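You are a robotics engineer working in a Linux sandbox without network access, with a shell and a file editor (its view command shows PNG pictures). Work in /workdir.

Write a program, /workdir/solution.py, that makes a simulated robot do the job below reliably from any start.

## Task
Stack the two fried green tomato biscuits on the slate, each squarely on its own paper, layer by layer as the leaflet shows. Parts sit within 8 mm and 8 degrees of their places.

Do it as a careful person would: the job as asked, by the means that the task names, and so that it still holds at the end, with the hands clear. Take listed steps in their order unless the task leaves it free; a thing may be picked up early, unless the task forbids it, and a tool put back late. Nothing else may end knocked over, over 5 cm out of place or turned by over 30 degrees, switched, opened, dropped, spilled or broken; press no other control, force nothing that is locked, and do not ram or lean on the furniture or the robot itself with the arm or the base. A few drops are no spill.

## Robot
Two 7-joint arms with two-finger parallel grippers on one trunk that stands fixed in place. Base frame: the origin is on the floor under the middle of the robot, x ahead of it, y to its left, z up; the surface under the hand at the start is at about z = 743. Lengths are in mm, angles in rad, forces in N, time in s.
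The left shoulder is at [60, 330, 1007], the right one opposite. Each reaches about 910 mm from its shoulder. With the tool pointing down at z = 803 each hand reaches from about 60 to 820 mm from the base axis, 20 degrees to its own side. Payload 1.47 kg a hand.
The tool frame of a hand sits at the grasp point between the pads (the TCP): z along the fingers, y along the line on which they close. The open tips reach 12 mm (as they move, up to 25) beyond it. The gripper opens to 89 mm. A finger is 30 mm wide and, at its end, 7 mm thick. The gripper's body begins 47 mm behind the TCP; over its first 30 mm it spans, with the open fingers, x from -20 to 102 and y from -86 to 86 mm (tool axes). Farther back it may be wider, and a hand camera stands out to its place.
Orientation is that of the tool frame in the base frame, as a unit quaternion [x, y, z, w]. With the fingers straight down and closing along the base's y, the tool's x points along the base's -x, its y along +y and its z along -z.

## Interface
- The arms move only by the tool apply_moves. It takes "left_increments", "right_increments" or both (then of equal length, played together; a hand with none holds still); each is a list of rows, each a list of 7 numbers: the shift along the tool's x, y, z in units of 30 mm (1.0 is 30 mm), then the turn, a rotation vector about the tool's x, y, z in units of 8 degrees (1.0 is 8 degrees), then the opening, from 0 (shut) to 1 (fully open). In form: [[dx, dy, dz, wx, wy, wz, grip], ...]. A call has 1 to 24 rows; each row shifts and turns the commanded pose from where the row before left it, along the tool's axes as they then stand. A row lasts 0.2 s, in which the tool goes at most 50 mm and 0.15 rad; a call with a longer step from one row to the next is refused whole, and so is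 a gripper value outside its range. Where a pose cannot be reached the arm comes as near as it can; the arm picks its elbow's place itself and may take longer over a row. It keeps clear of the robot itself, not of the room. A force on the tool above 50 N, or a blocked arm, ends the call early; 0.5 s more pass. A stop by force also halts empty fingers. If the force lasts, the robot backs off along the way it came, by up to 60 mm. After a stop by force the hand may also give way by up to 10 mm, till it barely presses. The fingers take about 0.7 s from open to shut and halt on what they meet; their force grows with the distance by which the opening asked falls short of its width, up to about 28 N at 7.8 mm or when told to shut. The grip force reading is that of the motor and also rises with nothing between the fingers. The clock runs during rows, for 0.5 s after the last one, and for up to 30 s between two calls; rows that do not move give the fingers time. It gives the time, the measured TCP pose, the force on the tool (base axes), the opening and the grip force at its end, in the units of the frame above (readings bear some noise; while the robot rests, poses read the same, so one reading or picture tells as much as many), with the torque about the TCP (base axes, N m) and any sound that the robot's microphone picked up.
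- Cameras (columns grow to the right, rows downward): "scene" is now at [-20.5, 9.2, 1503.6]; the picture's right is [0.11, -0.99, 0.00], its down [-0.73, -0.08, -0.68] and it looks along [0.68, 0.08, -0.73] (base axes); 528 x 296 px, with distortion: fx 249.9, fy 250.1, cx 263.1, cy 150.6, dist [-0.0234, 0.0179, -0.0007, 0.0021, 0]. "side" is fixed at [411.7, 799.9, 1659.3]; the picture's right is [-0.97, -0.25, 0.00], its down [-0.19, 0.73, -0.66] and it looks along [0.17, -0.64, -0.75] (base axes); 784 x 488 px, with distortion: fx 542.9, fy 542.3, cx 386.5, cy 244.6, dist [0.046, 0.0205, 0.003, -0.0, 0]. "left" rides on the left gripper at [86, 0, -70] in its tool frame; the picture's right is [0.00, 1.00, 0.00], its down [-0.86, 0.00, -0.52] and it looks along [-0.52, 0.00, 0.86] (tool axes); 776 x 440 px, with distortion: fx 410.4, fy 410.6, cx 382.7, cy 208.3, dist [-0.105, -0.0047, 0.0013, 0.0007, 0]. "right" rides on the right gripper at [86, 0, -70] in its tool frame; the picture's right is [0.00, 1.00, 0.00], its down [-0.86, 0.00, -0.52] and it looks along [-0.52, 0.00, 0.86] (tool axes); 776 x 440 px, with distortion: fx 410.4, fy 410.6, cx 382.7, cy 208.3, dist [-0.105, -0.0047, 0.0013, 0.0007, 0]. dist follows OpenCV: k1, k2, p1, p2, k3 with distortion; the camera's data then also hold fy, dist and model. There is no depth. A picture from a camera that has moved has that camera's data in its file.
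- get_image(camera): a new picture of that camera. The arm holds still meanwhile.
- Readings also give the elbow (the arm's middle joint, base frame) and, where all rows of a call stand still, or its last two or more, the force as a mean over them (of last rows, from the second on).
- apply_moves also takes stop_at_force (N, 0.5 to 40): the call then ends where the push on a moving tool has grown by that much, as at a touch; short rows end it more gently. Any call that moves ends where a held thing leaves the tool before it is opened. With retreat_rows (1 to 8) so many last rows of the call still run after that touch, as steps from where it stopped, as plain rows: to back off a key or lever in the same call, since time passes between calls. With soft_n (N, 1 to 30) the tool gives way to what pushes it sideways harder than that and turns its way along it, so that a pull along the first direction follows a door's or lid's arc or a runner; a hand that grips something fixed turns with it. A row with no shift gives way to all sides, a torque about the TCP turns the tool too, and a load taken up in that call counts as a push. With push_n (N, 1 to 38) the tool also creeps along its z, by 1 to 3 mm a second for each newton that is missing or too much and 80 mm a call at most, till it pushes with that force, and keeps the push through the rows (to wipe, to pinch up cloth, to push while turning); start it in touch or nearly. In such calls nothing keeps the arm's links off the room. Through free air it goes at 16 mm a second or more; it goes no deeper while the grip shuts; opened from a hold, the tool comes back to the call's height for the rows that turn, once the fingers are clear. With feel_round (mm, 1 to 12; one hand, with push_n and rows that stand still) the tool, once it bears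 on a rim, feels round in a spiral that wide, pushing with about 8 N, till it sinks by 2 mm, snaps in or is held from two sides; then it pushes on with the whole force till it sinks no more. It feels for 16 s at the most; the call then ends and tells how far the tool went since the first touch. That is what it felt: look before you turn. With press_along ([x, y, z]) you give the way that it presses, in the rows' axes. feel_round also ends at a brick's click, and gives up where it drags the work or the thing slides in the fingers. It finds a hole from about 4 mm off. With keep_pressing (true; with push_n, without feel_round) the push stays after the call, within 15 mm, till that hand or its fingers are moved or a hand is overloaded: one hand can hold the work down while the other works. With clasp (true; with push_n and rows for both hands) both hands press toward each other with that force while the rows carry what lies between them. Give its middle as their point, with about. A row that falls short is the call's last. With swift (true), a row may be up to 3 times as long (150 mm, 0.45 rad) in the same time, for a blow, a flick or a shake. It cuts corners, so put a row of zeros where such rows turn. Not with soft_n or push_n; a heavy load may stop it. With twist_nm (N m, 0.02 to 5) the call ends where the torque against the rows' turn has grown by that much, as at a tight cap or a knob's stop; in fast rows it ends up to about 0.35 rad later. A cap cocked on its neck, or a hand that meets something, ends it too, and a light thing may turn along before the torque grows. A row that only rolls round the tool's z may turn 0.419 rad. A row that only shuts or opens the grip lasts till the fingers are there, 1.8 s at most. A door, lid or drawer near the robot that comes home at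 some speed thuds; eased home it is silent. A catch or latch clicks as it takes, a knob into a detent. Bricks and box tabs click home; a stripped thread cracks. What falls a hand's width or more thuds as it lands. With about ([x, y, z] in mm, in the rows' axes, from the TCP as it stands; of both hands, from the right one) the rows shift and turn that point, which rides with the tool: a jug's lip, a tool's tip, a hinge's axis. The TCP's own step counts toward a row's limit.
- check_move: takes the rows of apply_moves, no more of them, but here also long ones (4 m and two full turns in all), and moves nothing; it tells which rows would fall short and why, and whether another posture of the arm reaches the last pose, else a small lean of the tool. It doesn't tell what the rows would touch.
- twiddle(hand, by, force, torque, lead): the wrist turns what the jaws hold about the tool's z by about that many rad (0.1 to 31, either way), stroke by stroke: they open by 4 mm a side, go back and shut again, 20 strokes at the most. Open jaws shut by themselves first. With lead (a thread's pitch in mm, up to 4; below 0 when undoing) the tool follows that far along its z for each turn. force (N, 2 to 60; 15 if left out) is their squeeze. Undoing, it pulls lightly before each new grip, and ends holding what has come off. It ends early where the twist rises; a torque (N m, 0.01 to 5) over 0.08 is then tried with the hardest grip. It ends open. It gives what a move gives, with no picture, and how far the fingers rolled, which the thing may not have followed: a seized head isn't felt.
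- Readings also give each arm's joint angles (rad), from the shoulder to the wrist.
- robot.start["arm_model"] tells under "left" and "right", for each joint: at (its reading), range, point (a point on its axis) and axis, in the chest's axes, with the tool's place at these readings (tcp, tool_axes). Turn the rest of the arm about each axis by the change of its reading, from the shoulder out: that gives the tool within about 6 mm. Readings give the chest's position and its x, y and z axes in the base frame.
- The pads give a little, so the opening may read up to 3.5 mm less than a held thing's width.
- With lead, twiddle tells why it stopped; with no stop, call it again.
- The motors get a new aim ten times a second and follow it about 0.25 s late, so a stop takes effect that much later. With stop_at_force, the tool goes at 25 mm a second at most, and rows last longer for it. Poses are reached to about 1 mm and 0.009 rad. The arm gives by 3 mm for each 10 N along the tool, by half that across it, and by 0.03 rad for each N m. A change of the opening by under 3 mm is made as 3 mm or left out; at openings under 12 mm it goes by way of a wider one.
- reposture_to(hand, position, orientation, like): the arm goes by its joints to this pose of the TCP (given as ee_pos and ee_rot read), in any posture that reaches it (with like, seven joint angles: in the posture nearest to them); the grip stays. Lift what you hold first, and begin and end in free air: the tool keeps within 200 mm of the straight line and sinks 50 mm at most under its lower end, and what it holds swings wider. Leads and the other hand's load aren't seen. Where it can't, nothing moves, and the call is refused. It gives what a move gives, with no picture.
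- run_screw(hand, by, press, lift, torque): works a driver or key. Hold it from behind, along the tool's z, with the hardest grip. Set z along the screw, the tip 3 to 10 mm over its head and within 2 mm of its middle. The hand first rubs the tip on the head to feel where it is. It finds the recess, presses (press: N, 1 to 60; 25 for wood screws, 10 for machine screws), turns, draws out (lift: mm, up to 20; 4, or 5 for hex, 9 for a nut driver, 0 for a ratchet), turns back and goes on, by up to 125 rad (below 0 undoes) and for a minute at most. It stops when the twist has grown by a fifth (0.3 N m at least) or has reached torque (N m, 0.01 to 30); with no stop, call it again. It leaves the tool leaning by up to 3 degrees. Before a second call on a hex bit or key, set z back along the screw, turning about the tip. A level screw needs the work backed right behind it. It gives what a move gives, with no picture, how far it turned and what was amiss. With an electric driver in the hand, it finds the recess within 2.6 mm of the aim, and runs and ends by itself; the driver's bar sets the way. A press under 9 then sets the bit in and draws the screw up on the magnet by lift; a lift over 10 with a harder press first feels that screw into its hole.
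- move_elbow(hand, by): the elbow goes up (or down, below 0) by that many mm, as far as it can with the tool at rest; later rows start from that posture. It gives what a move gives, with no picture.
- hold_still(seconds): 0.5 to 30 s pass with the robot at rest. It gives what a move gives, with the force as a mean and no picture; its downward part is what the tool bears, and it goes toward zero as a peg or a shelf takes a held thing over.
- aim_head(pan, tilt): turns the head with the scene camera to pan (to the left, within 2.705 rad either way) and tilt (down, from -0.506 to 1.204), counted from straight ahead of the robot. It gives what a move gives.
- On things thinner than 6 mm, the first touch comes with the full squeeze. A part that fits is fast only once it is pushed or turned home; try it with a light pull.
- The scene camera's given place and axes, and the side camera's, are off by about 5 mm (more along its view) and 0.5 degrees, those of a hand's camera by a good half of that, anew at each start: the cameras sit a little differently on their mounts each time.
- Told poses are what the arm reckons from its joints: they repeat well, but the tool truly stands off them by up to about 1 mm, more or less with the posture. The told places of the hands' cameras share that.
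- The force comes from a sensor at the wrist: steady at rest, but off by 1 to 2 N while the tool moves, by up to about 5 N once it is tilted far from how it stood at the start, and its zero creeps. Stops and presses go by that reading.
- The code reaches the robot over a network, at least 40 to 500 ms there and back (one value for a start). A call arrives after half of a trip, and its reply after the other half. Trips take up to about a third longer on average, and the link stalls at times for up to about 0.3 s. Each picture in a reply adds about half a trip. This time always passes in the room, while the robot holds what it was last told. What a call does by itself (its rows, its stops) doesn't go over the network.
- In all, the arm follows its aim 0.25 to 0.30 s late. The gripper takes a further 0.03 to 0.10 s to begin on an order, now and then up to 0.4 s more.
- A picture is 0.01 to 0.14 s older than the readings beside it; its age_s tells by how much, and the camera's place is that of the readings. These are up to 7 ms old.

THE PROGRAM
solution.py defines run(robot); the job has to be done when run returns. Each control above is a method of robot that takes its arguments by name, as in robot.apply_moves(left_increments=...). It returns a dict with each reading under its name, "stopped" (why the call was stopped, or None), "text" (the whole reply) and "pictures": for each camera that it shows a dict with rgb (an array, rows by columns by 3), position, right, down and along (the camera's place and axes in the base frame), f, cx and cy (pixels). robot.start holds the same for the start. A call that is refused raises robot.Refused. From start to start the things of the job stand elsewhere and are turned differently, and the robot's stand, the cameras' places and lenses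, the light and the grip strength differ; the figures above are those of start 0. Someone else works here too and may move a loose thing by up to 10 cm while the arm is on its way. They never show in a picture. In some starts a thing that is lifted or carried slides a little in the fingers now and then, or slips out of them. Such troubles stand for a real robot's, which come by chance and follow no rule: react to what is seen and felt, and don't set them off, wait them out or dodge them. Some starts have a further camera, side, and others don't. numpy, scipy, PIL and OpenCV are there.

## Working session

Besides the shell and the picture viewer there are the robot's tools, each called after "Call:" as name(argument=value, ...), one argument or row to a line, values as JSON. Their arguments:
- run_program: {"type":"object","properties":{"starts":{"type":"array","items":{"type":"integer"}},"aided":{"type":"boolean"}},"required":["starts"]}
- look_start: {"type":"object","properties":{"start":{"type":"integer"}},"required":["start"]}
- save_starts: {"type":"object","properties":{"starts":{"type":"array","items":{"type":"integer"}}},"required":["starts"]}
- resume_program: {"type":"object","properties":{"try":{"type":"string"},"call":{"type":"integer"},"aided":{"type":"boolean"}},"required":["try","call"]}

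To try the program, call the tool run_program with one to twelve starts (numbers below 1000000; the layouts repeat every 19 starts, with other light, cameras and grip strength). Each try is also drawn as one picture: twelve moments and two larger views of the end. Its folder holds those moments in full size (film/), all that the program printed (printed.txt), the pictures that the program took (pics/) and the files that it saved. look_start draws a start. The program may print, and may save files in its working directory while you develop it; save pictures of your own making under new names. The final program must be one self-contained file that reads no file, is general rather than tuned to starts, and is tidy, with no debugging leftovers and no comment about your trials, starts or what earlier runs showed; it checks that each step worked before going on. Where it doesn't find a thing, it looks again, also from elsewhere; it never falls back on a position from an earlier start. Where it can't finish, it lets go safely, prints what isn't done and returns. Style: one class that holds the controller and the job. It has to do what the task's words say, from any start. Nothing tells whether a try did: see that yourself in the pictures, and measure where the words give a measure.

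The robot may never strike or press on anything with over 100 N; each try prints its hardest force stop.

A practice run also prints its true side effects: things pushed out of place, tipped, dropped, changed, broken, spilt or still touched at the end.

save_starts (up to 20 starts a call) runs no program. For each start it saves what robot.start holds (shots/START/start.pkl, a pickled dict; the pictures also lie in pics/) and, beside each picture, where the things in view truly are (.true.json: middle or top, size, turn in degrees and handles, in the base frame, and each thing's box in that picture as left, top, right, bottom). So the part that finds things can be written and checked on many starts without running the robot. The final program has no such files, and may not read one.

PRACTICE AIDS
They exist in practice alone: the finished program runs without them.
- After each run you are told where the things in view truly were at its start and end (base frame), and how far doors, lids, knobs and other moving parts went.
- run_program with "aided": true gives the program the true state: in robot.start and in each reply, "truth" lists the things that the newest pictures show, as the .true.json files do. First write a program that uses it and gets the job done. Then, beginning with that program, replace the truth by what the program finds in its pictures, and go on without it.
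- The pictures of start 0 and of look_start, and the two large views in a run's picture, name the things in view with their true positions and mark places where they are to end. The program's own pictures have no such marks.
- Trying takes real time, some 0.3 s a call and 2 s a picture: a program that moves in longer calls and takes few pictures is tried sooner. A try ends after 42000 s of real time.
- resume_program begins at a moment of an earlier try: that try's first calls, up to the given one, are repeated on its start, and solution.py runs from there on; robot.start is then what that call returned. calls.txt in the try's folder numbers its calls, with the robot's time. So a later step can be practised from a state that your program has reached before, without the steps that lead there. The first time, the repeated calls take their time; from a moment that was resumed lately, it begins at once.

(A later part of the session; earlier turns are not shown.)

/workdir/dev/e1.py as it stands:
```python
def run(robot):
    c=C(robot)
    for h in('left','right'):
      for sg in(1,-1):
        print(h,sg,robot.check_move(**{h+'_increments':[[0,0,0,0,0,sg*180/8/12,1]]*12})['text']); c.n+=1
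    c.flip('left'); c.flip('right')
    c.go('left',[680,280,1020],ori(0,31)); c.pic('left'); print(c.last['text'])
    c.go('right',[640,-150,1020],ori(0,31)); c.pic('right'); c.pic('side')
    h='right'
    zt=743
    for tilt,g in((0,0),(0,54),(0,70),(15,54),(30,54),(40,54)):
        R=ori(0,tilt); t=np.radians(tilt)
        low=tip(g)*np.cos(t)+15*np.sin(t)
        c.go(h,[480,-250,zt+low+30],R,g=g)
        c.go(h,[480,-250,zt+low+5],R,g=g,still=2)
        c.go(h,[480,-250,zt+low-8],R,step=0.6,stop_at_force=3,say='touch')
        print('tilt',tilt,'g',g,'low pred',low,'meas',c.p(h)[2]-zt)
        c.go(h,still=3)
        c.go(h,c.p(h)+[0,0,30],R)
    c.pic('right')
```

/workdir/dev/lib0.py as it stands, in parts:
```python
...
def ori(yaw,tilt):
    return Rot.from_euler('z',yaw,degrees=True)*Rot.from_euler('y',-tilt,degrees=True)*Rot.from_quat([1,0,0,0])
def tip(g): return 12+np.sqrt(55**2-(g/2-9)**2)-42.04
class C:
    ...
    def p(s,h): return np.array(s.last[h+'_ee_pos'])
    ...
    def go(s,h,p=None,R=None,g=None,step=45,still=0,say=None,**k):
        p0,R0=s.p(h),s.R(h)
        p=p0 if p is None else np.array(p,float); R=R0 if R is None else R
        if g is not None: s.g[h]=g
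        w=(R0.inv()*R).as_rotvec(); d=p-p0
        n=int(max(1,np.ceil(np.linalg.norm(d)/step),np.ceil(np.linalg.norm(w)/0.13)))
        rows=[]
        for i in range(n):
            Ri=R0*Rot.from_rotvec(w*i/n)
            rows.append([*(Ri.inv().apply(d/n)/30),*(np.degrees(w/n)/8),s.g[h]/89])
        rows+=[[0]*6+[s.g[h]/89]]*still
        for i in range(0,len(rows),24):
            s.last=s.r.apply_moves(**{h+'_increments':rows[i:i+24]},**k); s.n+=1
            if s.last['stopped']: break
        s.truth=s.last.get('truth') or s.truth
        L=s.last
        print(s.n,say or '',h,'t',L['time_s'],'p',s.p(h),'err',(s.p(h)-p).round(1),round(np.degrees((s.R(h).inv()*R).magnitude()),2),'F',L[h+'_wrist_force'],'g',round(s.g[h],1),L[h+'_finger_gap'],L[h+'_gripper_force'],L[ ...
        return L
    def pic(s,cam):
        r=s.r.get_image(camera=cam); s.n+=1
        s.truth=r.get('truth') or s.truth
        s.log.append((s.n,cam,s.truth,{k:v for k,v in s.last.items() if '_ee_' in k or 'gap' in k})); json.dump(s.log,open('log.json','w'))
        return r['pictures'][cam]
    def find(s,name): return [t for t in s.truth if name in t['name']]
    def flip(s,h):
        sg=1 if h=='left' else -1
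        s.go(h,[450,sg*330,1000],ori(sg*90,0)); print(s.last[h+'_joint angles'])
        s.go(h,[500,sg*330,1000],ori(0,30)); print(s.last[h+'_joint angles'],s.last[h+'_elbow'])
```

```bash
cd /workdir; d=$(ls -d runs/* | tail -1); cat $d/printed.txt; ls $d $d/pics
```

```text
left 1 every row is in reach
left -1 left hand would fall short: row 6, 7, 8, 9, 10, 11, 12 (row 6: joint 7 at its end (1 is at the shoulder); short by 0.0 mm and 0.122 rad; another posture of the arm reaches the last pose)
right 1 every row is in reach
right -1 right hand would fall short: row 5, 6, 7, 8, 9, 10, 11, 12 (row 5: joint 7 at its end (1 is at the shoulder); short by 0.0 mm and 0.262 rad; another posture of the arm reaches the last pose)
5  left t 4.2 p [ 450.4  329.8 1000. ] err [ 0.4 -0.2  0. ] 0.16 F [0.0, 0.0, -0.4] g 89 88.7 0.0  
[0.023, -0.284, -0.019, 2.239, -0.005, 1.189, 1.578]
6  left t 7.6 p [499.5 330.2 999.8] err [-0.5  0.2 -0.2] 0.29 F [-0.6, -0.3, -0.2] g 89 88.7 0.1  
[0.269, -0.466, -0.271, 2.583, -0.251, 0.494, 0.178] [-19.9, 366.1, 1290.9]
7  right t 10.4 p [ 464.4 -309.9  997.6] err [14.4 20.1 -2.4] 27.84 F [0.1, -0.3, 0.3] g 89 88.7 0.0  
[2.501, -1.972, -0.489, 2.026, -1.541, 2.698, -3.061]
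8  right t 11.4 p [ 464.4 -309.7  998. ] err [-35.6  20.3  -2. ] 120.3 F [0.0, -0.2, 0.1] g 89 88.7 0.1  
[2.501, -1.969, -0.49, 2.023, -1.539, 2.698, -3.06] [305.9, -481.9, 936.2]
9  left t 13.2 p [ 680.5  280.9 1019.2] err [ 0.5  0.9 -0.8] 0.7 F [0.0, 0.7, 0.5] g 89 88.7 0.2  
time_s: 13.2
left_ee_pos: [680.5, 280.9, 1019.2]
left_ee_rot: [0.965, 0.002, 0.262, 0.002]
left_wrist_force: [0.0, 0.7, 0.5]
left_wrist_torque: [-0.07, 0.03, -0.04]
left_finger_gap: 88.7
left_gripper_force: 0.2
left_joint angles: [0.34, 0.15, -0.264, 1.923, -0.007, 0.543, 0.098]
left_elbow: [153.0, 312.1, 1289.1]
right_ee_pos: [464.3, -309.6, 998.0]
right_ee_rot: [-0.516, 0.857, 0.001, -0.004]
right_wrist_force: [-0.4, -0.2, 0.0]
right_wrist_torque: [0.03, -0.06, 0.0]
right_finger_gap: 88.7
right_gripper_force: 0.0
right_joint angles: [2.501, -1.969, -0.49, 2.023, -1.539, 2.698, -3.06]
right_elbow: [305.9, -481.9, 936.2]
left joints allow a turn about the tool's z of: [3.142, -3.665]
chest position: [0.0, -0.1, 1007.0]
chest axes: [[1.0, -0.0001, 0.0], [0.0001, 1.0, 0.0], [0.0, 0.0, 1.0]]
head pan, tilt: [0.112, 0.822]
11  right t 14.5 p [ 464.4 -309.8  997.9] err [-175.6 -159.8  -22.1] 120.42 F [-0.3, 0.0, 0.1] g 89 88.7 0.2  
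14  right t 16.7 p [ 464.4 -309.8  997.9] err [-15.6 -59.8 200.7] 117.9 F [-0.3, -0.1, 0.1] g 0 0.0 22.3  
15  right t 17.6 p [ 464.4 -309.8  997.9] err [-15.6 -59.8 225.7] 117.9 F [-0.3, -0.1, 0.2] g 0 0.0 22.4  
33 touch right t 113.5 p [ 463.3 -309.6  993.9] err [-16.7 -59.6 234.7] 117.43 F [-0.3, -0.1, 0.0] g 0 0.0 22.9  
tilt 0 g 0 low pred 24.218639865002153 meas 250.89999999999998
34  right t 115.1 p [ 463.3 -309.6  993.9] err [0. 0. 0.] 0.0 F [-0.3, -0.1, -0.1] g 0 0.0 23.1  [('left_mean force', [0.16, 0.16, 0.01]), ('right_mean force', [-0.28, -0.09, -0.01])]
35  right t 116.1 p [ 463.3 -309.6  993.9] err [  0.   0. -30.] 117.43 F [-0.2, 0.0, 0.0] g 0 0.0 22.7  
36  right t 117.0 p [ 463.3 -309.6  993.9] err [-16.7 -59.6 199. ] 117.43 F [-0.3, -0.1, 0.0] g 54 53.6 0.1  
37  right t 118.0 p [ 463.3 -309.6  993.9] err [-16.7 -59.6 224. ] 117.43 F [-0.2, -0.1, 0.0] g 54 53.6 0.0  
55 touch right t 213.6 p [ 463.3 -309.6  993.9] err [-16.7 -59.6 237. ] 117.43 F [-0.1, -0.3, -0.1] g 54 53.6 0.1  
tilt 0 g 54 low pred 21.93114584074513 meas 250.89999999999998
56  right t 215.1 p [ 463.3 -309.6  993.9] err [0. 0. 0.] 0.0 F [-0.1, -0.3, 0.1] g 54 53.6 0.1  [('left_mean force', [0.14, 0.2, 0.11]), ('right_mean force', [-0.14, -0.24, 0.01])]
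57  right t 216.1 p [ 463.3 -309.6  993.9] err [  0.   0. -30.] 117.43 F [-0.2, -0.2, 0.0] g 54 53.6 0.1  
58  right t 217.6 p [ 463.3 -309.6  993.9] err [-16.7 -59.6 202.5] 117.43 F [-0.2, -0.1, 0.1] g 70 69.7 0.0  
59  right t 218.6 p [ 463.3 -309.6  993.9] err [-16.7 -59.6 227.5] 117.43 F [0.0, -0.1, 0.1] g 70 69.7 0.0  
77 touch right t 315.1 p [ 463.3 -309.6  993.9] err [-16.7 -59.6 240.5] 117.43 F [-0.1, -0.4, 0.1] g 70 69.7 0.1  
tilt 0 g 70 low pred 18.42648326421054 meas 250.89999999999998
78  right t 316.7 p [ 463.3 -309.6  993.9] err [0. 0. 0.] 0.0 F [0.0, -0.4, 0.1] g 70 69.7 0.0  [('left_mean force', [0.24, 0.29, 0.01]), ('right_mean force', [-0.06, -0.31, 0.06])]
79  right t 317.6 p [ 463.3 -309.6  993.9] err [  0.   0. -30.] 117.43 F [-0.1, -0.3, 0.1] g 70 69.7 0.1  
80  right t 319.2 p [ 463.3 -309.6  993.9] err [-16.7 -59.6 195.8] 118.07 F [0.0, -0.3, 0.0] g 54 53.6 0.0  
81  right t 320.1 p [ 463.3 -309.6  993.9] err [-16.7 -59.6 220.8] 118.07 F [-0.1, -0.4, 0.3] g 54 53.6 0.1  
98 touch right t 414.1 p [ 463.3 -309.6  993.9] err [-16.7 -59.6 233.8] 118.07 F [0.0, -0.3, 0.0] g 54 53.6 0.1  
tilt 15 g 54 low pred 25.066145844225616 meas 250.89999999999998
99  right t 415.7 p [ 463.3 -309.6  993.9] err [0. 0. 0.] 0.0 F [-0.1, -0.2, 0.1] g 54 53.6 0.0  [('left_mean force', [0.23, 0.13, 0.14]), ('right_mean force', [0.02, -0.26, 0.03])]
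100  right t 416.6 p [ 463.3 -309.6  993.9] err [  0.   0. -30.] 118.07 F [0.0, -0.2, -0.1] g 54 53.6 0.0  
101  right t 417.6 p [ 463.3 -309.6  993.9] err [-16.7 -59.6 194.4] 119.89 F [0.0, -0.2, -0.1] g 54 53.6 0.1  
102  right t 418.5 p [ 463.3 -309.6  993.9] err [-16.7 -59.6 219.4] 119.89 F [0.0, -0.2, 0.1] g 54 53.6 0.0  
119 touch right t 511.8 p [ 463.3 -309.6  993.9] err [-16.7 -59.6 232.4] 119.89 F [0.2, -0.2, -0.2] g 54 53.6 0.0  
tilt 30 g 54 low pred 26.492929432186717 meas 250.89999999999998
120  right t 513.3 p [ 463.3 -309.6  993.9] err [0. 0. 0.] 0.0 F [0.0, -0.1, 0.0] g 54 53.6 0.1  [('left_mean force', [0.42, 0.1, 0.23]), ('right_mean force', [0.11, -0.27, -0.07])]
121  right t 514.3 p [ 463.3 -309.6  993.9] err [  0.   0. -30.] 119.89 F [0.1, -0.4, -0.1] g 54 53.6 0.0  
122  right t 515.3 p [ 463.3 -309.6  993.9] err [-16.7 -59.6 194.5] 121.72 F [0.1, -0.3, -0.1] g 54 53.6 0.1  
123  right t 516.2 p [ 463.3 -309.6  993.9] err [-16.7 -59.6 219.5] 121.72 F [0.2, -0.2, 0.1] g 54 53.6 0.0  
140 touch right t 609.4 p [ 463.3 -309.6  993.9] err [-16.7 -59.6 232.5] 121.72 F [0.2, -0.1, -0.1] g 54 53.6 0.1  
tilt 40 g 54 low pred 26.442046547832785 meas 250.89999999999998
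141  right t 611.0 p [ 463.3 -309.6  993.9] err [0. 0. 0.] 0.0 F [0.2, -0.1, -0.1] g 54 53.6 0.1  [('left_mean force', [0.38, 0.3, 0.3]), ('right_mean force', [0.2, -0.23, -0.09])]
142  right t 611.9 p [ 463.3 -309.6  993.9] err [  0.   0. -30.] 121.72 F [0.1, -0.2, 0.0] g 54 53.6 0.1  
runs/003_start0:
calls.txt
film
film.png
log.json
pics
printed.txt
solution.py

runs/003_start0/pics:
000_left.json
000_left.png
000_right.json
000_right.png
000_scene.json
000_scene.png
000_side.json
000_side.png
012_left.json
012_left.png
014_right.json
014_right.png
015_side.json
015_side.png
188_right.json
188_right.png
```

```bash
cd /workdir; python3 - <<'E'
s=open('dev/lib0.py').read()
s=s[:s.index('    def flip')]+'''    def flip(s,h):
        sg=1 if h=='left' else -1
        s.last=s.r.reposture_to(hand=h,position=[520,sg*350,1000],orientation=list(ori(0,30).as_quat()),like=[0,-0.4,0,2.5,0,0.5,0]); s.n+=1
        print(s.last['time_s'],s.p(h),s.last[h+'_joint angles'],s.last[h+'_elbow'])
_f=open('out.txt','w')
_p=print
def print(*a): _p(*a,file=_f,flush=True)
'''
s=s.replace("[ (k,L[k]) for k in L if 'sound' in k or 'mean' in k] or ''","[ L[k] for k in L if 'sound' in k or h+'_mean' in k] or ''")
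s=s.replace("        return L\n","        if not L['stopped'] and np.linalg.norm(s.p(h)-p)>15: raise RuntimeError('short')\n        return L\n")
open('dev/lib0.py','w').write(s)
s=open('dev/e1.py').read()
s=s[:s.index("    for h in('left'")]+s[s.index("    c.flip('left')"):]
s=s.replace("; print(c.last['text'])","")
open('dev/e1.py','w').write(s)
E
cat dev/lib0.py dev/e1.py > solution.py
```

```text
(no output)
```

Call:
run_program(
  starts=[0],
  aided=true,
)

```text
start 0: the program ran to its end; ended at 64 s after 38 calls; force stops 0; side effects: none; picture: runs/004_start0/film.png
truly, at the start (base frame, mm): serving slate middle [683.0, 39.0, 749.0], turned 134.0 degrees; biscuit bottom middle [638.0, 435.0, 750.0], turned 146.0 degrees; sausage patty middle [592.0, -243.0, 754.0], turned -100.0 degrees; fried green tomato middle [606.0, -158.0, 754.0], turned -100.0 degrees; pimento cheese round middle [764.0, -185.0, 753.0], turned -100.0 degrees; biscuit top middle [834.0, 311.0, 757.0], turned -95.0 degrees; biscuit bottom middle [666.0, 241.0, 754.0], turned -95.0 degrees; fried green tomato middle [750.0, -270.0, 754.0], turned -100.0 degrees; ripe tomato round middle [678.0, -214.0, 753.0], turned -100.0 degrees; egg round middle [750.0, 276.0, 753.0], turned -95.0 degrees; biscuit top middle [825.0, 226.0, 757.0], turned -95.0 degrees; fillings pan middle [678.0, -214.0, 750.0], turned -100.0 degrees; checked towel middle [631.0, -576.0, 765.0], its own corners [[604.0, -565.0, 744.0], [730.0, -529.0, 744.0], [732.0, -619.0, 744.0], [480.0, -662.0, 744.0]], 23% lying open
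truly, at the end (base frame, mm): serving slate middle [683.0, 39.0, 749.0], turned 134.0 degrees; biscuit bottom middle [638.0, 435.0, 750.0], turned 146.0 degrees; sausage patty middle [592.0, -243.0, 754.0], turned -100.0 degrees; fried green tomato middle [606.0, -158.0, 754.0], turned -100.0 degrees; pimento cheese round middle [764.0, -185.0, 753.0], turned -100.0 degrees; biscuit top middle [834.0, 311.0, 757.0], turned -95.0 degrees; biscuit bottom middle [666.0, 241.0, 754.0], turned -95.0 degrees; fried green tomato middle [750.0, -270.0, 754.0], turned -100.0 degrees; ripe tomato round middle [678.0, -214.0, 753.0], turned -100.0 degrees; egg round middle [750.0, 276.0, 753.0], turned -95.0 degrees; biscuit top middle [825.0, 226.0, 757.0], turned -95.0 degrees; fillings pan middle [678.0, -214.0, 750.0], turned -100.0 degrees; bread pan middle [750.0, 276.0, 750.0], turned -95.0 degrees; checked towel middle [631.0, -576.0, 765.0], its own corners [[604.0, -565.0, 744.0], [730.0, -529.0, 744.0], [732.0, -619.0, 744.0], [480.0, -662.0, 744.0]], 23% lying open
```

```bash
cd /workdir; d=$(ls -d runs/* | tail -1); cat $d/out.txt; cat > mont.py <<'E'
import sys
from PIL import Image
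c=int(sys.argv[1]); sc=float(sys.argv[2]); fs=sys.argv[3:]
ims=[Image.open(f).convert('RGB') for f in fs]
ims=[i.resize((int(i.width*sc),int(i.height*sc)),Image.LANCZOS) for i in ims]
w=max(i.width for i in ims);h=max(i.height for i in ims)
M=Image.new('RGB',(w*c,h*((len(ims)+c-1)//c)))
for k,i in enumerate(ims): M.paste(i,(k%c*w,k//c*h))
M.save('v.png')
E
python3 mont.py 2 1 $(ls $d/pics/*.png | grep -v 000_)
```

```text
3.6 [ 519.5  349.6 1000. ] [0.037, -0.375, -0.084, 2.525, -0.012, 0.464, -0.042] [2.1, 336.9, 1298.9]
7.4 [ 520.  -350.2 1000.1] [0.003, -0.372, -0.054, 2.522, 0.023, 0.471, -0.072] [3.1, -332.8, 1299.1]
3  left t 9.7 p [ 680.3  280.2 1019.4] err [ 0.3  0.2 -0.6] 0.17 F [-0.2, 0.4, 0.1] g 89 88.7 0.1  
5  right t 12.8 p [ 639.  -150.1 1019.7] err [-1.  -0.1 -0.3] 0.36 F [0.4, 1.0, 0.3] g 89 88.7 0.1  
8  right t 16.4 p [ 481.1 -250.2  797.5] err [ 1.1 -0.2  0.3] 0.51 F [-0.1, 0.0, 0.0] g 0 0.0 21.5  
9  right t 17.8 p [ 480.2 -249.4  772.3] err [0.2 0.6 0.1] 0.26 F [-0.3, 0.0, 0.0] g 0 0.0 22.2  [[-0.04, -0.07, -0.22]]
10 touch right t 20.2 p [ 480.3 -249.9  768.4] err [0.3 0.1 9.2] 0.26 F [-0.3, 0.3, 1.0] g 0 0.0 23.0 stopped in row 8 (right hand): the force on the tool changed by as much as was asked; the commanded pose now lies on the row's line, as far along as the tool got 
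tilt 0 g 0 low pred 24.218639865002153 meas 25.399999999999977
11  right t 22.5 p [ 480.3 -249.9  768.4] err [0. 0. 0.] 0.0 F [0.0, 0.3, 1.0] g 0 0.0 22.4  [[-0.09, 0.39, 1.04]]
12  right t 23.6 p [ 479.1 -250.1  797.4] err [-1.2 -0.2 -1. ] 0.41 F [0.0, 0.1, 0.1] g 0 0.0 21.6  
13  right t 25.1 p [ 480.4 -249.9  794.9] err [ 0.4  0.1 -0. ] 0.23 F [-0.3, 0.1, -0.1] g 54 54.0 0.1  
14  right t 26.5 p [ 479.7 -249.8  770.6] err [-0.3  0.2  0.7] 0.23 F [-0.3, -0.1, 0.1] g 54 54.0 0.1  [[0.03, 0.2, -0.35]]
15 touch right t 29.0 p [ 479.7 -249.6  766.2] err [-0.3  0.4  9.3] 0.11 F [-0.3, 0.4, 1.0] g 54 54.0 0.0 stopped in row 9 (right hand): the force on the tool changed by as much as was asked; the commanded pose now lies on the row's line, as far along as the tool got 
tilt 0 g 54 low pred 21.93114584074513 meas 23.200000000000045
16  right t 30.5 p [ 479.7 -249.7  766.2] err [ 0.  -0.1  0. ] 0.11 F [-0.1, 0.3, 1.2] g 54 54.0 0.0  [[-0.1, 0.42, 1.06]]
17  right t 31.5 p [ 479.6 -249.9  796.9] err [-0.1 -0.2  0.7] 0.34 F [-0.1, -0.4, -0.3] g 54 54.0 0.0  
18  right t 33.0 p [ 480.2 -250.   790.9] err [ 0.2  0.  -0.5] 0.16 F [-0.2, 0.1, 0.1] g 70 70.0 0.1  
19  right t 34.4 p [ 479.8 -250.   766.1] err [-0.2  0.  -0.3] 0.16 F [-0.1, 0.0, 0.0] g 70 70.0 0.0  [[0.15, 0.12, -0.31]]
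20 touch right t 37.2 p [ 479.8 -249.8  762.8] err [-0.2  0.2  9.4] 0.16 F [-0.3, 0.2, 0.5] g 70 70.0 0.1 stopped in row 10 (right hand): the force on the tool changed by as much as was asked; the commanded pose now lies on the row's line, as far along as the tool got 
tilt 0 g 70 low pred 18.42648326421054 meas 19.799999999999955
21  right t 38.7 p [ 479.9 -249.8  762.9] err [0.1 0.  0.1] 0.0 F [0.0, 0.0, 0.4] g 70 70.0 0.3  [[-0.17, 0.0, 0.45]]
22  right t 39.7 p [ 480.  -250.1  793.1] err [ 0.1 -0.3  0.2] 0.5 F [-0.2, 0.6, 0.1] g 70 70.0 0.1  
23  right t 41.1 p [ 480.5 -249.3  797.4] err [ 0.5  0.7 -0.7] 0.34 F [0.4, 1.0, 0.2] g 54 54.0 0.0  
24  right t 42.4 p [ 479.2 -250.5  773.4] err [-0.8 -0.5  0.3] 0.24 F [0.2, 0.7, 0.3] g 54 54.0 0.0  [[0.44, 0.66, -0.06]]
25 touch right t 44.9 p [ 479.9 -250.7  769.4] err [-0.1 -0.7  9.3] 0.13 F [0.3, 0.6, 0.8] g 54 54.0 0.0 stopped in row 9 (right hand): the force on the tool changed by as much as was asked; the commanded pose now lies on the row's line, as far along as the tool got 
tilt 15 g 54 low pred 25.066145844225616 meas 26.399999999999977
26  right t 46.4 p [ 479.9 -250.7  769.4] err [0. 0. 0.] 0.0 F [0.1, 0.6, 0.5] g 54 54.0 0.1  [[0.25, 0.57, 0.63]]
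27  right t 47.6 p [ 479.5 -250.2  799.7] err [-0.4  0.5  0.3] 0.49 F [0.2, 0.5, 0.2] g 54 54.0 0.0  
28  right t 49.2 p [ 479.9 -250.3  798.7] err [-0.1 -0.3 -0.8] 0.25 F [0.7, 1.5, 0.1] g 54 54.0 0.0  
29  right t 50.6 p [ 480.2 -249.8  774.9] err [0.2 0.2 0.4] 0.36 F [0.4, 1.2, 0.5] g 54 54.0 0.1  [[0.52, 0.86, 0.1]]
30 touch right t 53.0 p [ 480.1 -249.6  770.9] err [0.1 0.4 9.4] 0.3 F [0.2, 1.0, 1.1] g 54 54.0 0.0 stopped in row 9 (right hand): the force on the tool changed by as much as was asked; the commanded pose now lies on the row's line, as far along as the tool got 
tilt 30 g 54 low pred 26.492929432186717 meas 27.899999999999977
31  right t 54.6 p [ 480.1 -249.6  770.9] err [0. 0. 0.] 0.0 F [0.5, 1.0, 1.4] g 54 54.0 0.4  [[0.51, 1.05, 1.17]]
32  right t 55.6 p [ 480.3 -249.4  800.7] err [ 0.2  0.2 -0.2] 0.36 F [0.5, 1.5, 0.7] g 54 54.0 0.0  
33  right t 56.8 p [ 480.1 -249.9  799.6] err [0.1 0.1 0.2] 0.34 F [0.7, 2.1, 0.5] g 54 54.0 0.1  
34  right t 58.2 p [ 479.9 -250.3  774.7] err [-0.1 -0.3  0.3] 0.35 F [0.3, 1.6, 0.5] g 54 54.0 0.1  [[0.55, 1.65, 0.16]]
35 touch right t 60.7 p [ 479.8 -250.4  770.7] err [-0.2 -0.4  9.3] 0.35 F [0.4, 1.5, 1.2] g 54 54.0 0.1 stopped in row 9 (right hand): the force on the tool changed by as much as was asked; the commanded pose now lies on the row's line, as far along as the tool got 
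tilt 40 g 54 low pred 26.442046547832785 meas 27.700000000000045
36  right t 62.2 p [ 479.8 -250.4  770.7] err [0. 0. 0.] 0.0 F [0.6, 1.5, 1.5] g 54 54.0 0.0  [[0.48, 1.41, 1.41]]
37  right t 63.2 p [ 478.7 -250.3  800.1] err [-1.1  0.1 -0.6] 0.32 F [0.2, 1.5, 0.4] g 54 54.0 0.1  
```

View /workdir/v.png

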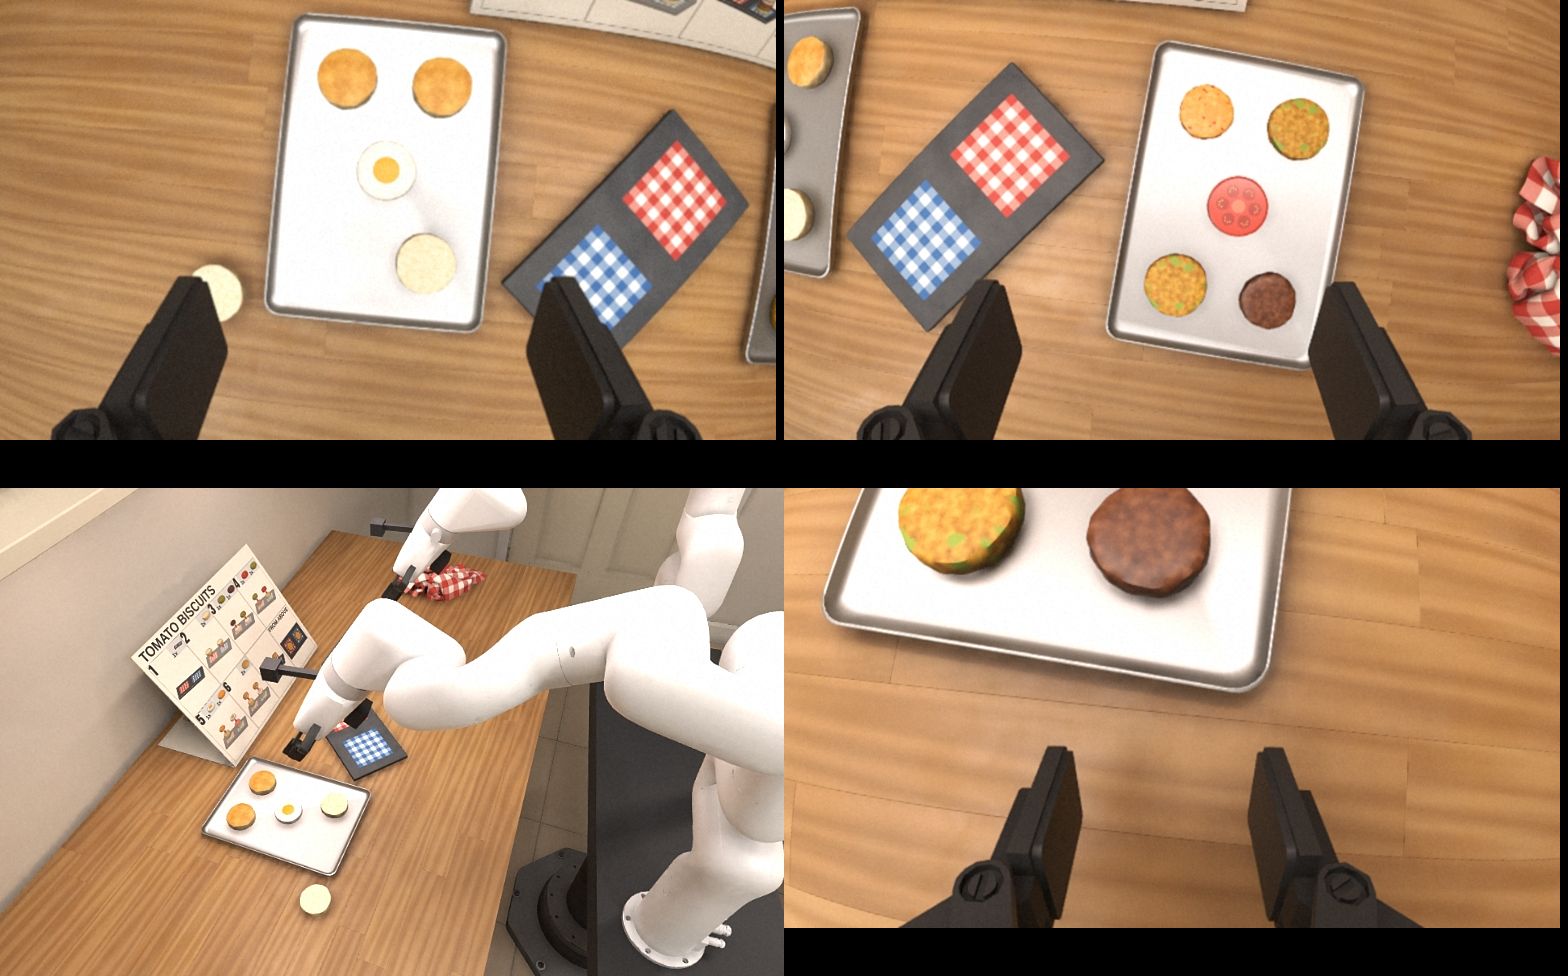

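```bash
cd /workdir; sed -i 's/return 12+np.sqrt/return 13+np.sqrt/; s/L\[.stopped.\] or ..,/(L["stopped"] or "")[:70],/' dev/lib0.py; cat > dev/e2.py <<'E'
def run(robot):
    c=C(robot)
    T=list(c.truth)
    c.flip('left'); c.flip('right')
    tests=[('left','biscuit bottom',0,1.0),('left','biscuit bottom',1,2.0),('left','egg',0,1.5),('left','biscuit top',0,3),('left','biscuit top',1,5),
     ('right','sausage',0,1.5),('right','fried',0,0.5),('right','fried',1,2.5),('right','ripe',0,2),('right','pimento',0,4)]
    for h,name,i,sq in tests:
        t=[t for t in T if name in t['name']][i]
        x,y,_=t['centre']; D=t['size'][0]; z0=t['foot_top_z'][0]
        tilt=28; R=ori(-7,tilt); a=np.radians(tilt)
        z=z0+1.5+tip(D)*np.cos(a)+15*np.sin(a)
        print('==',name,t['centre'],sq)
        c.go(h,[x,y,z+60],R,g=D+16)
        c.go(h,[x,y,z],R,step=8,stop_at_force=4)
        c.go(h,g=D+4)
        c.go(h,g=D-sq,still=3,say='grip')
        c.go(h,c.p(h)+[0,0,40],step=10,still=3,say='lift')
        c.pic(h); print([(t['centre'],t['tilt'],t['size']) for t in c.find(name)])
        c.go(h,[x,y,z],R,step=8,stop_at_force=3)
        c.go(h,g=D+16)
        c.go(h,[x,y,z+60],R)
        if name=='biscuit top' and i==1: c.go(h,[520,400,950])
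    c.pic('side')
E
cat dev/lib0.py dev/e2.py > solution.py
```

```text
(no output)
```

Call:
run_program(
  starts=[0],
  aided=true,
)

```text
start 0: the program ran to its end; ended at 168 s after 94 calls; force stops 0; side effects: none; picture: runs/005_start0/film.png
truly, at the start (base frame, mm): serving slate middle [683.0, 39.0, 749.0], turned 134.0 degrees; biscuit bottom middle [638.0, 435.0, 750.0], turned 146.0 degrees; sausage patty middle [592.0, -243.0, 754.0], turned -100.0 degrees; fried green tomato middle [606.0, -158.0, 754.0], turned -100.0 degrees; pimento cheese round middle [764.0, -185.0, 753.0], turned -100.0 degrees; biscuit top middle [834.0, 311.0, 757.0], turned -95.0 degrees; biscuit bottom middle [666.0, 241.0, 754.0], turned -95.0 degrees; fried green tomato middle [750.0, -270.0, 754.0], turned -100.0 degrees; ripe tomato round middle [678.0, -214.0, 753.0], turned -100.0 degrees; egg round middle [750.0, 276.0, 753.0], turned -95.0 degrees; biscuit top middle [825.0, 226.0, 757.0], turned -95.0 degrees; fillings pan middle [678.0, -214.0, 750.0], turned -100.0 degrees; checked towel middle [631.0, -576.0, 765.0], its own corners [[604.0, -565.0, 744.0], [730.0, -529.0, 744.0], [732.0, -619.0, 744.0], [480.0, -662.0, 744.0]], 23% lying open
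truly, at the end (base frame, mm): serving slate middle [683.0, 39.0, 749.0], turned 134.0 degrees; biscuit bottom middle [637.0, 435.0, 750.0], turned 146.0 degrees; sausage patty middle [594.0, -242.0, 754.0], turned -99.0 degrees; fried green tomato middle [607.0, -158.0, 754.0], turned -99.0 degrees; pimento cheese round middle [764.0, -185.0, 753.0], turned -100.0 degrees; biscuit top middle [834.0, 311.0, 757.0], turned -95.0 degrees; biscuit bottom middle [666.0, 241.0, 754.0], turned -96.0 degrees; fried green tomato middle [750.0, -270.0, 754.0], turned -100.0 degrees; ripe tomato round middle [677.0, -215.0, 753.0], turned -99.0 degrees; egg round middle [751.0, 275.0, 753.0], turned -95.0 degrees; biscuit top middle [825.0, 225.0, 757.0], turned -95.0 degrees; fillings pan middle [678.0, -214.0, 750.0], turned -99.0 degrees; biscuit leaflet middle [977.0, -21.0, 876.0], turned -95.0 degrees; bread pan middle [750.0, 276.0, 750.0], turned -95.0 degrees; checked towel middle [631.0, -576.0, 765.0], its own corners [[604.0, -565.0, 744.0], [730.0, -529.0, 744.0], [732.0, -619.0, 744.0], [480.0, -662.0, 744.0]], 23% lying open
```

```bash
cd /workdir; d=$(ls -d runs/* | tail -1); grep -E "==|grip|lift|^\[|stopped" $d/out.txt; python3 mont.py 3 0.7 $(ls $d/pics/*.png | grep -v 000_)
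```

```text
== biscuit bottom [638.0, 435.0, 750.0] 1.0
6 grip left t 15.2 p [638.3 435.3 771.4] err [0. 0. 0.] 0.0 F [0.2, -0.1, 0.2] g 53.0 53.6 2.3  [[0.07, -0.01, 0.17]]
7 lift left t 17.4 p [638.2 434.8 811.5] err [-0.1 -0.5  0.1] 0.0 F [0.0, 0.0, -0.2] g 53.0 53.6 2.0  [[-0.17, -0.09, -0.18]]
[([638.0, 435.0, 790.0], 0, [54.0, 54.0, 14.0]), ([666.0, 241.0, 754.0], 0, [54.0, 54.0, 14.0])]
== biscuit bottom [666.0, 241.0, 754.0] 2.0
15 grip left t 30.6 p [666.4 239.5 774.9] err [0. 0. 0.] 0.0 F [0.1, 0.0, 0.0] g 52.0 54.0 5.5  [[0.03, -0.1, 0.01]]
16 lift left t 32.8 p [665.8 239.3 815. ] err [-0.6 -0.2  0.1] 0.0 F [0.0, 0.1, -0.4] g 52.0 54.0 4.8  [[-0.15, 0.11, -0.17]]
[([637.0, 435.0, 750.0], 0, [54.0, 54.0, 14.0]), ([666.0, 239.0, 794.0], 0, [54.0, 54.0, 14.0])]
== egg [750.0, 276.0, 753.0] 1.5
24 grip left t 45.5 p [749.7 274.8 776.3] err [-0.1  0.   0.1] 0.0 F [0.1, -0.1, 0.0] g 52.5 53.3 1.2  [[0.1, 0.11, 0.04]]
25 lift left t 47.6 p [749.6 275.1 816.2] err [-0.1  0.3 -0.1] 0.0 F [0.2, 0.2, 0.0] g 52.5 53.3 0.8  [[0.08, 0.11, -0.13]]
[([750.0, 275.0, 793.0], 0, [54.0, 54.0, 12.0])]
== biscuit top [834.0, 311.0, 757.0] 3
33 grip left t 60.5 p [833.7 311.6 776. ] err [0.  0.1 0. ] 0.11 F [0.0, 0.1, 0.0] g 51.0 54.0 8.0  [[0.11, 0.11, -0.06]]
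34 lift left t 62.7 p [834.1 311.4 815.9] err [ 0.4 -0.2 -0.1] 0.11 F [0.1, 0.3, -0.4] g 51.0 54.0 8.5  [[0.04, 0.19, -0.47]]
[([834.0, 311.0, 797.0], 0, [54.0, 54.0, 20.0]), ([826.0, 226.0, 757.0], 0, [54.0, 54.0, 20.0])]
36  left t 65.8 p [833.4 310.6 776. ] err [-0.6 -0.4  0.2] 0.46 F [0.2, 0.5, 0.1] g 51.0 54.0 7.7 stopped in row 6 (left hand): the force on the tool changed by as much 
== biscuit top [825.0, 226.0, 757.0] 5
42 grip left t 77.0 p [824.8 224.8 775.8] err [0.  0.  0.2] 0.0 F [0.2, 0.2, -0.1] g 49.0 54.0 13.2  [[0.18, 0.28, 0.01]]
43 lift left t 79.2 p [824.9 224.8 816. ] err [0.1 0.  0.2] 0.0 F [0.2, 0.1, -0.2] g 49.0 54.0 13.5  [[0.17, 0.04, -0.11]]
[([834.0, 311.0, 757.0], 0, [54.0, 54.0, 20.0]), ([826.0, 224.0, 797.0], 0, [54.0, 54.0, 20.0])]
== sausage [592.0, -243.0, 754.0] 1.5
52 grip right t 94.8 p [ 591.3 -242.4  776. ] err [0.  0.  0.2] 0.0 F [0.3, 1.1, 1.0] g 50.5 50.8 2.3  [[0.26, 1.12, 0.77]]
53 lift right t 96.9 p [ 590.9 -242.1  815.7] err [-0.4  0.3 -0.3] 0.11 F [0.3, 1.3, 0.1] g 50.5 50.8 1.8  [[0.35, 1.2, 0.3]]
[([592.0, -242.0, 794.0], 0, [52.0, 52.0, 13.0])]
== fried [606.0, -158.0, 754.0] 0.5
61 grip right t 110.8 p [ 605.3 -156.8  775.7] err [0.  0.  0.1] 0.0 F [0.4, 1.1, 0.4] g 56.5 56.9 1.1  [[0.15, 1.07, 0.48]]
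62 lift right t 113.0 p [ 605.2 -157.2  815.3] err [-0.1 -0.4 -0.4] 0.0 F [0.3, 0.9, 0.3] g 56.5 56.9 0.1  [[0.18, 0.97, 0.22]]
[([606.0, -158.0, 794.0], 0, [57.0, 57.0, 14.0]), ([750.0, -270.0, 754.0], 0, [57.0, 57.0, 14.0])]
== fried [750.0, -270.0, 754.0] 2.5
70 grip right t 128.7 p [ 749.5 -271.4  775.1] err [-0.2 -0.2 -0.2] 0.0 F [0.6, 0.6, 1.2] g 54.5 55.3 3.0 stopped in row 4 (right hand): the held thing left the tool; the comma [[0.06, 1.0, 0.67]]
71 lift right t 130.8 p [ 749.4 -271.6  814.3] err [-0.1 -0.2 -0.8] 0.2 F [0.3, 1.0, 0.1] g 54.5 55.3 1.6  [[0.36, 0.92, 0.1]]
[([607.0, -158.0, 754.0], 0, [57.0, 57.0, 14.0]), ([750.0, -272.0, 793.0], 0, [57.0, 57.0, 14.0])]
== ripe [678.0, -214.0, 753.0] 2
79 grip right t 143.6 p [ 678.5 -214.   775.3] err [0.  0.2 0.5] 0.23 F [0.7, 1.6, 1.3] g 53.0 53.6 1.5  [[0.36, 1.61, 1.13]]
80 lift right t 145.7 p [ 678.4 -213.5  814.9] err [-0.1  0.5 -0.4] 0.11 F [0.2, 1.2, 0.1] g 53.0 53.6 0.8  [[0.23, 0.97, 0.22]]
[([678.0, -214.0, 792.0], 0, [55.0, 55.0, 11.0])]
82  right t 148.8 p [ 678.1 -214.8  775.1] err [ 0.1 -0.8 -0.5] 0.28 F [0.5, 1.1, 0.5] g 53.0 53.6 1.7 stopped in row 5 (right hand): the force on the tool changed by as muc 
== pimento [764.0, -185.0, 753.0] 4
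88 grip right t 158.9 p [ 763.7 -185.   776.7] err [0.  0.1 0.1] 0.11 F [0.1, 1.0, 0.7] g 46.0 49.7 7.8  [[0.08, 1.05, 0.65]]
89 lift right t 161.1 p [ 763.8 -185.   816.7] err [0.1 0.  0. ] 0.0 F [0.3, 0.9, 0.2] g 46.0 49.7 8.0  [[0.26, 0.83, 0.23]]
[([764.0, -185.0, 792.0], 0, [50.0, 50.0, 11.0])]
```

View /workdir/v.png

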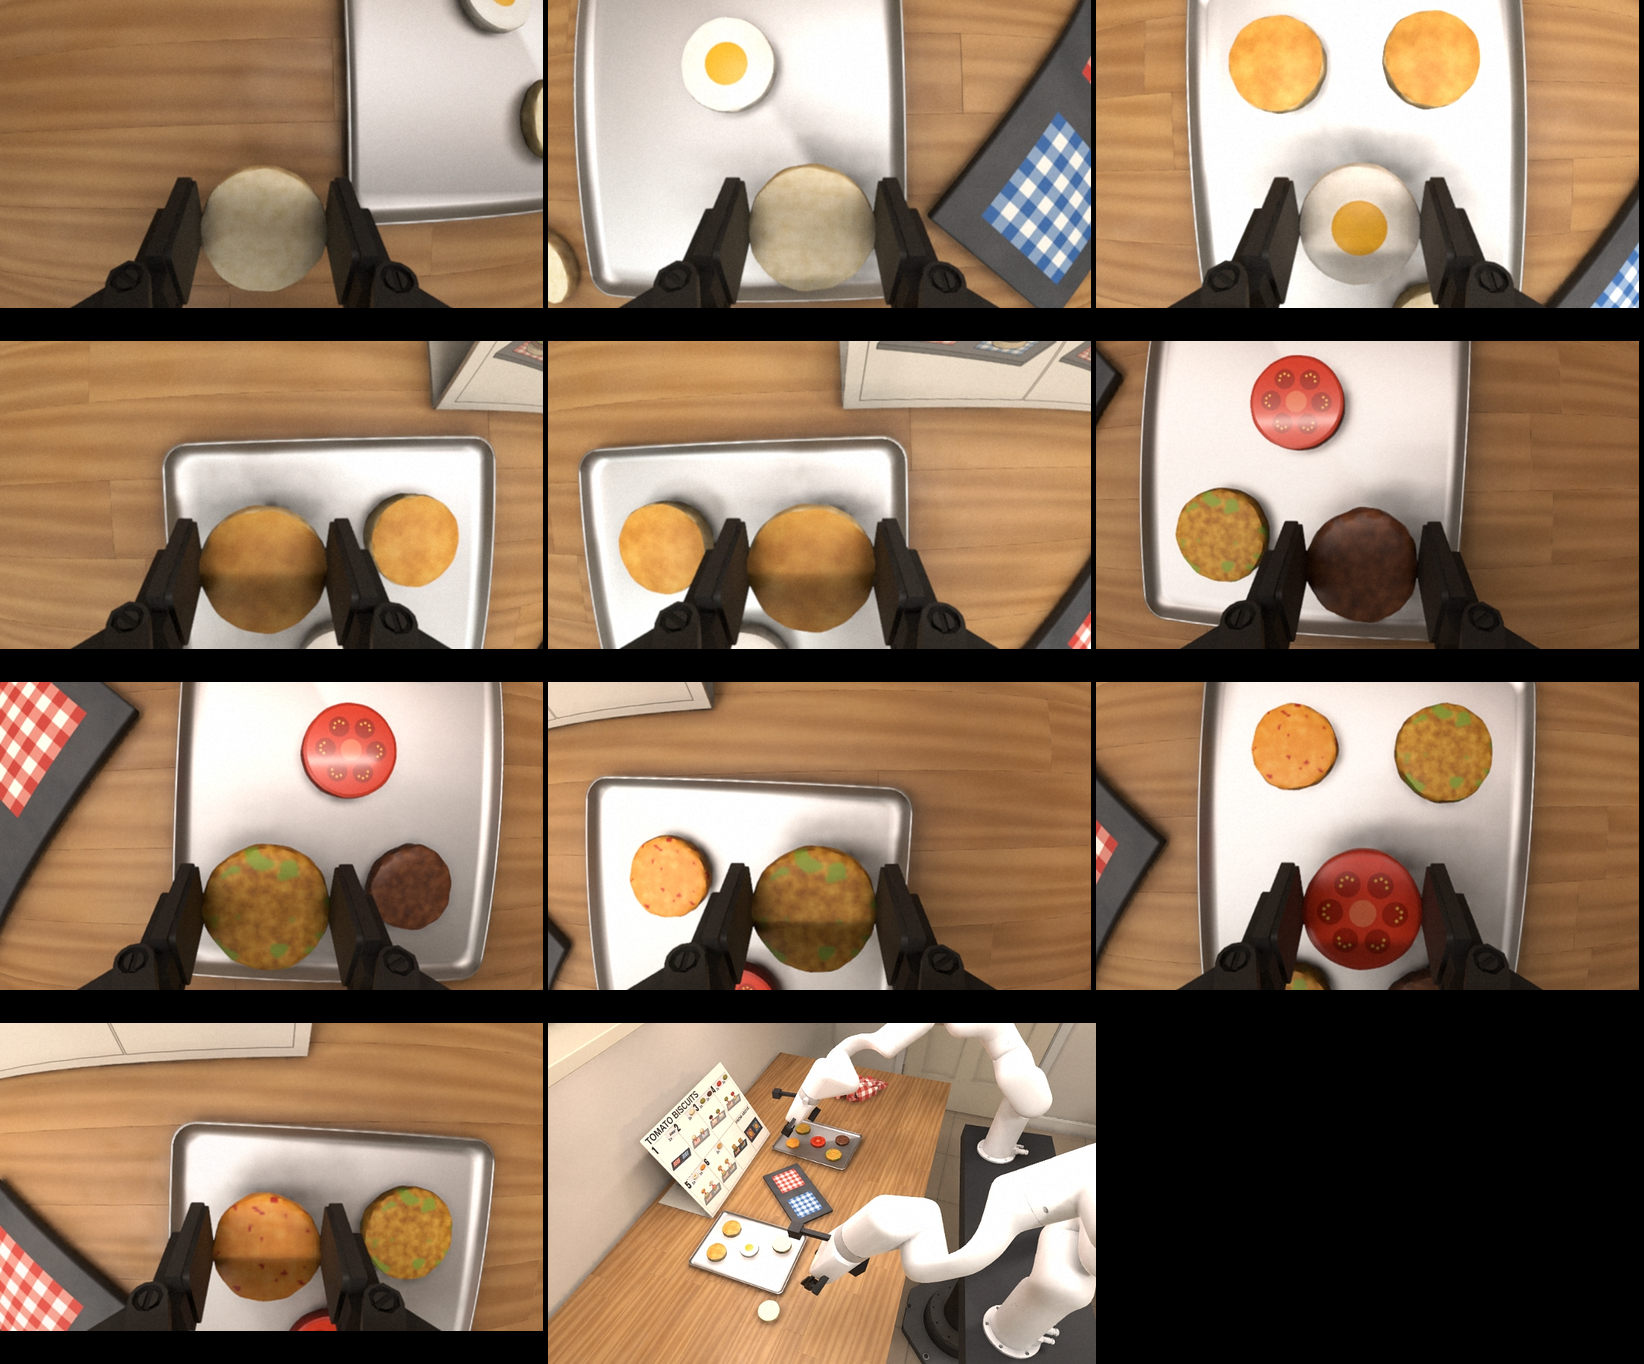

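```bash
cd /workdir; cat > dev/e3.py <<'E'
def run(robot):
    c=C(robot)
    T=list(c.truth)
    c.flip('left'); c.flip('right')
    tests=[('left','biscuit bottom',1),('left','egg',0),('left','biscuit top',0),
     ('right','sausage',0),('right','fried',0),('right','fried',1),('right','ripe',0),('right','pimento',0)]
    for h,name,i in tests:
        t=[t for t in T if name in t['name']][i]
        x,y,_=t['centre']; D=t['size'][0]; z0=t['foot_top_z'][0]
        tilt=28; R=ori(-3,tilt); a=np.radians(tilt)
        for dz in (1.5,4):
          z=z0+dz+tip(D)*np.cos(a)+15*np.sin(a)
          c.go(h,[x,y,z+60],R,g=D+16)
          c.go(h,[x,y,z],R,step=8,stop_at_force=4)
          out=[]
          for sq in (0.5,1,1.5,2,2.5,3):
            c.go(h,g=D+5)
            L=c.go(h,g=D-sq,still=3)
            out.append((sq,round(D-L[h+'_finger_gap'],1),L[h+'_gripper_force'],L[h+'_wrist_force'][2],'S' if L['stopped'] else ''))
          print('==',name,dz,round(c.p(h)[2]-z,1),out)
          c.go(h,g=D+16)
        c.go(h,[x,y,z+60],R)
        if name=='biscuit top': c.go(h,[520,400,950])
    t=[t for t in T if 'fillings' in t['name']][0]
    yaw=t['yaw']+90; R=ori(yaw,0); v=np.array([-np.sin(np.radians(yaw)),np.cos(np.radians(yaw))]); zt=t['foot_top_z'][0]
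    for off in (60,80,83,86,89,92,95,100,104,107,110):
        p=np.array(t['centre'][:2])-v*off
        c.go(h,[*p,zt+25.2+20],R,g=0)
        c.go(h,[*p,zt+25.2-3],R,step=1,stop_at_force=2.5)
        print('== rim',off,round(c.p(h)[2]-25.2-zt,1))
        c.go(h,[*p,zt+25.2+20],R,g=0)
E
cat dev/lib0.py dev/e3.py > solution.py
```

```text
(no output)
```

Call:
run_program(
  starts=[5],
  aided=true,
)

```text
start 5: the program ran to its end; ended at 436 s after 284 calls; force stops 0; side effects: none; picture: runs/006_start5/film.png
truly, at the start (base frame, mm): serving slate middle [678.0, 22.0, 749.0], turned 104.0 degrees; biscuit bottom middle [577.0, 321.0, 754.0], turned -91.0 degrees; sausage patty middle [568.0, -275.0, 754.0], turned -91.0 degrees; fried green tomato middle [569.0, -189.0, 754.0], turned -91.0 degrees; pimento cheese round middle [729.0, -191.0, 753.0], turned -91.0 degrees; biscuit top middle [737.0, 319.0, 757.0], turned -91.0 degrees; biscuit bottom middle [576.0, 235.0, 754.0], turned -91.0 degrees; fried green tomato middle [728.0, -277.0, 754.0], turned -91.0 degrees; ripe tomato round middle [649.0, -233.0, 753.0], turned -91.0 degrees; egg round middle [656.0, 277.0, 753.0], turned -91.0 degrees; biscuit top middle [736.0, 233.0, 757.0], turned -91.0 degrees; fillings pan middle [649.0, -233.0, 750.0], turned -91.0 degrees; checked towel middle [606.0, -582.0, 766.0], its own corners [[578.0, -574.0, 744.0], [701.0, -527.0, 744.0], [710.0, -617.0, 744.0], [462.0, -680.0, 745.0]], 23% lying open
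truly, at the end (base frame, mm): serving slate middle [678.0, 22.0, 749.0], turned 104.0 degrees; biscuit bottom middle [577.0, 321.0, 754.0], turned -91.0 degrees; sausage patty middle [568.0, -277.0, 754.0], turned -91.0 degrees; fried green tomato middle [570.0, -192.0, 754.0], turned -91.0 degrees; pimento cheese round middle [730.0, -193.0, 753.0], turned -92.0 degrees; biscuit top middle [737.0, 319.0, 757.0], turned -90.0 degrees; biscuit bottom middle [576.0, 235.0, 754.0], turned -91.0 degrees; fried green tomato middle [729.0, -279.0, 754.0], turned -91.0 degrees; ripe tomato round middle [649.0, -235.0, 753.0], turned -91.0 degrees; egg round middle [658.0, 278.0, 753.0], turned -91.0 degrees; biscuit top middle [736.0, 233.0, 757.0], turned -91.0 degrees; fillings pan middle [648.0, -236.0, 750.0], turned -91.0 degrees; checked towel middle [606.0, -582.0, 766.0], its own corners [[578.0, -574.0, 744.0], [701.0, -527.0, 744.0], [710.0, -617.0, 744.0], [462.0, -680.0, 745.0]], 23% lying open; bread pan middle [657.0, 277.0, 750.0], turned -91.0 degrees; biscuit leaflet middle [897.0, 18.0, 876.0], turned -91.0 degrees
```

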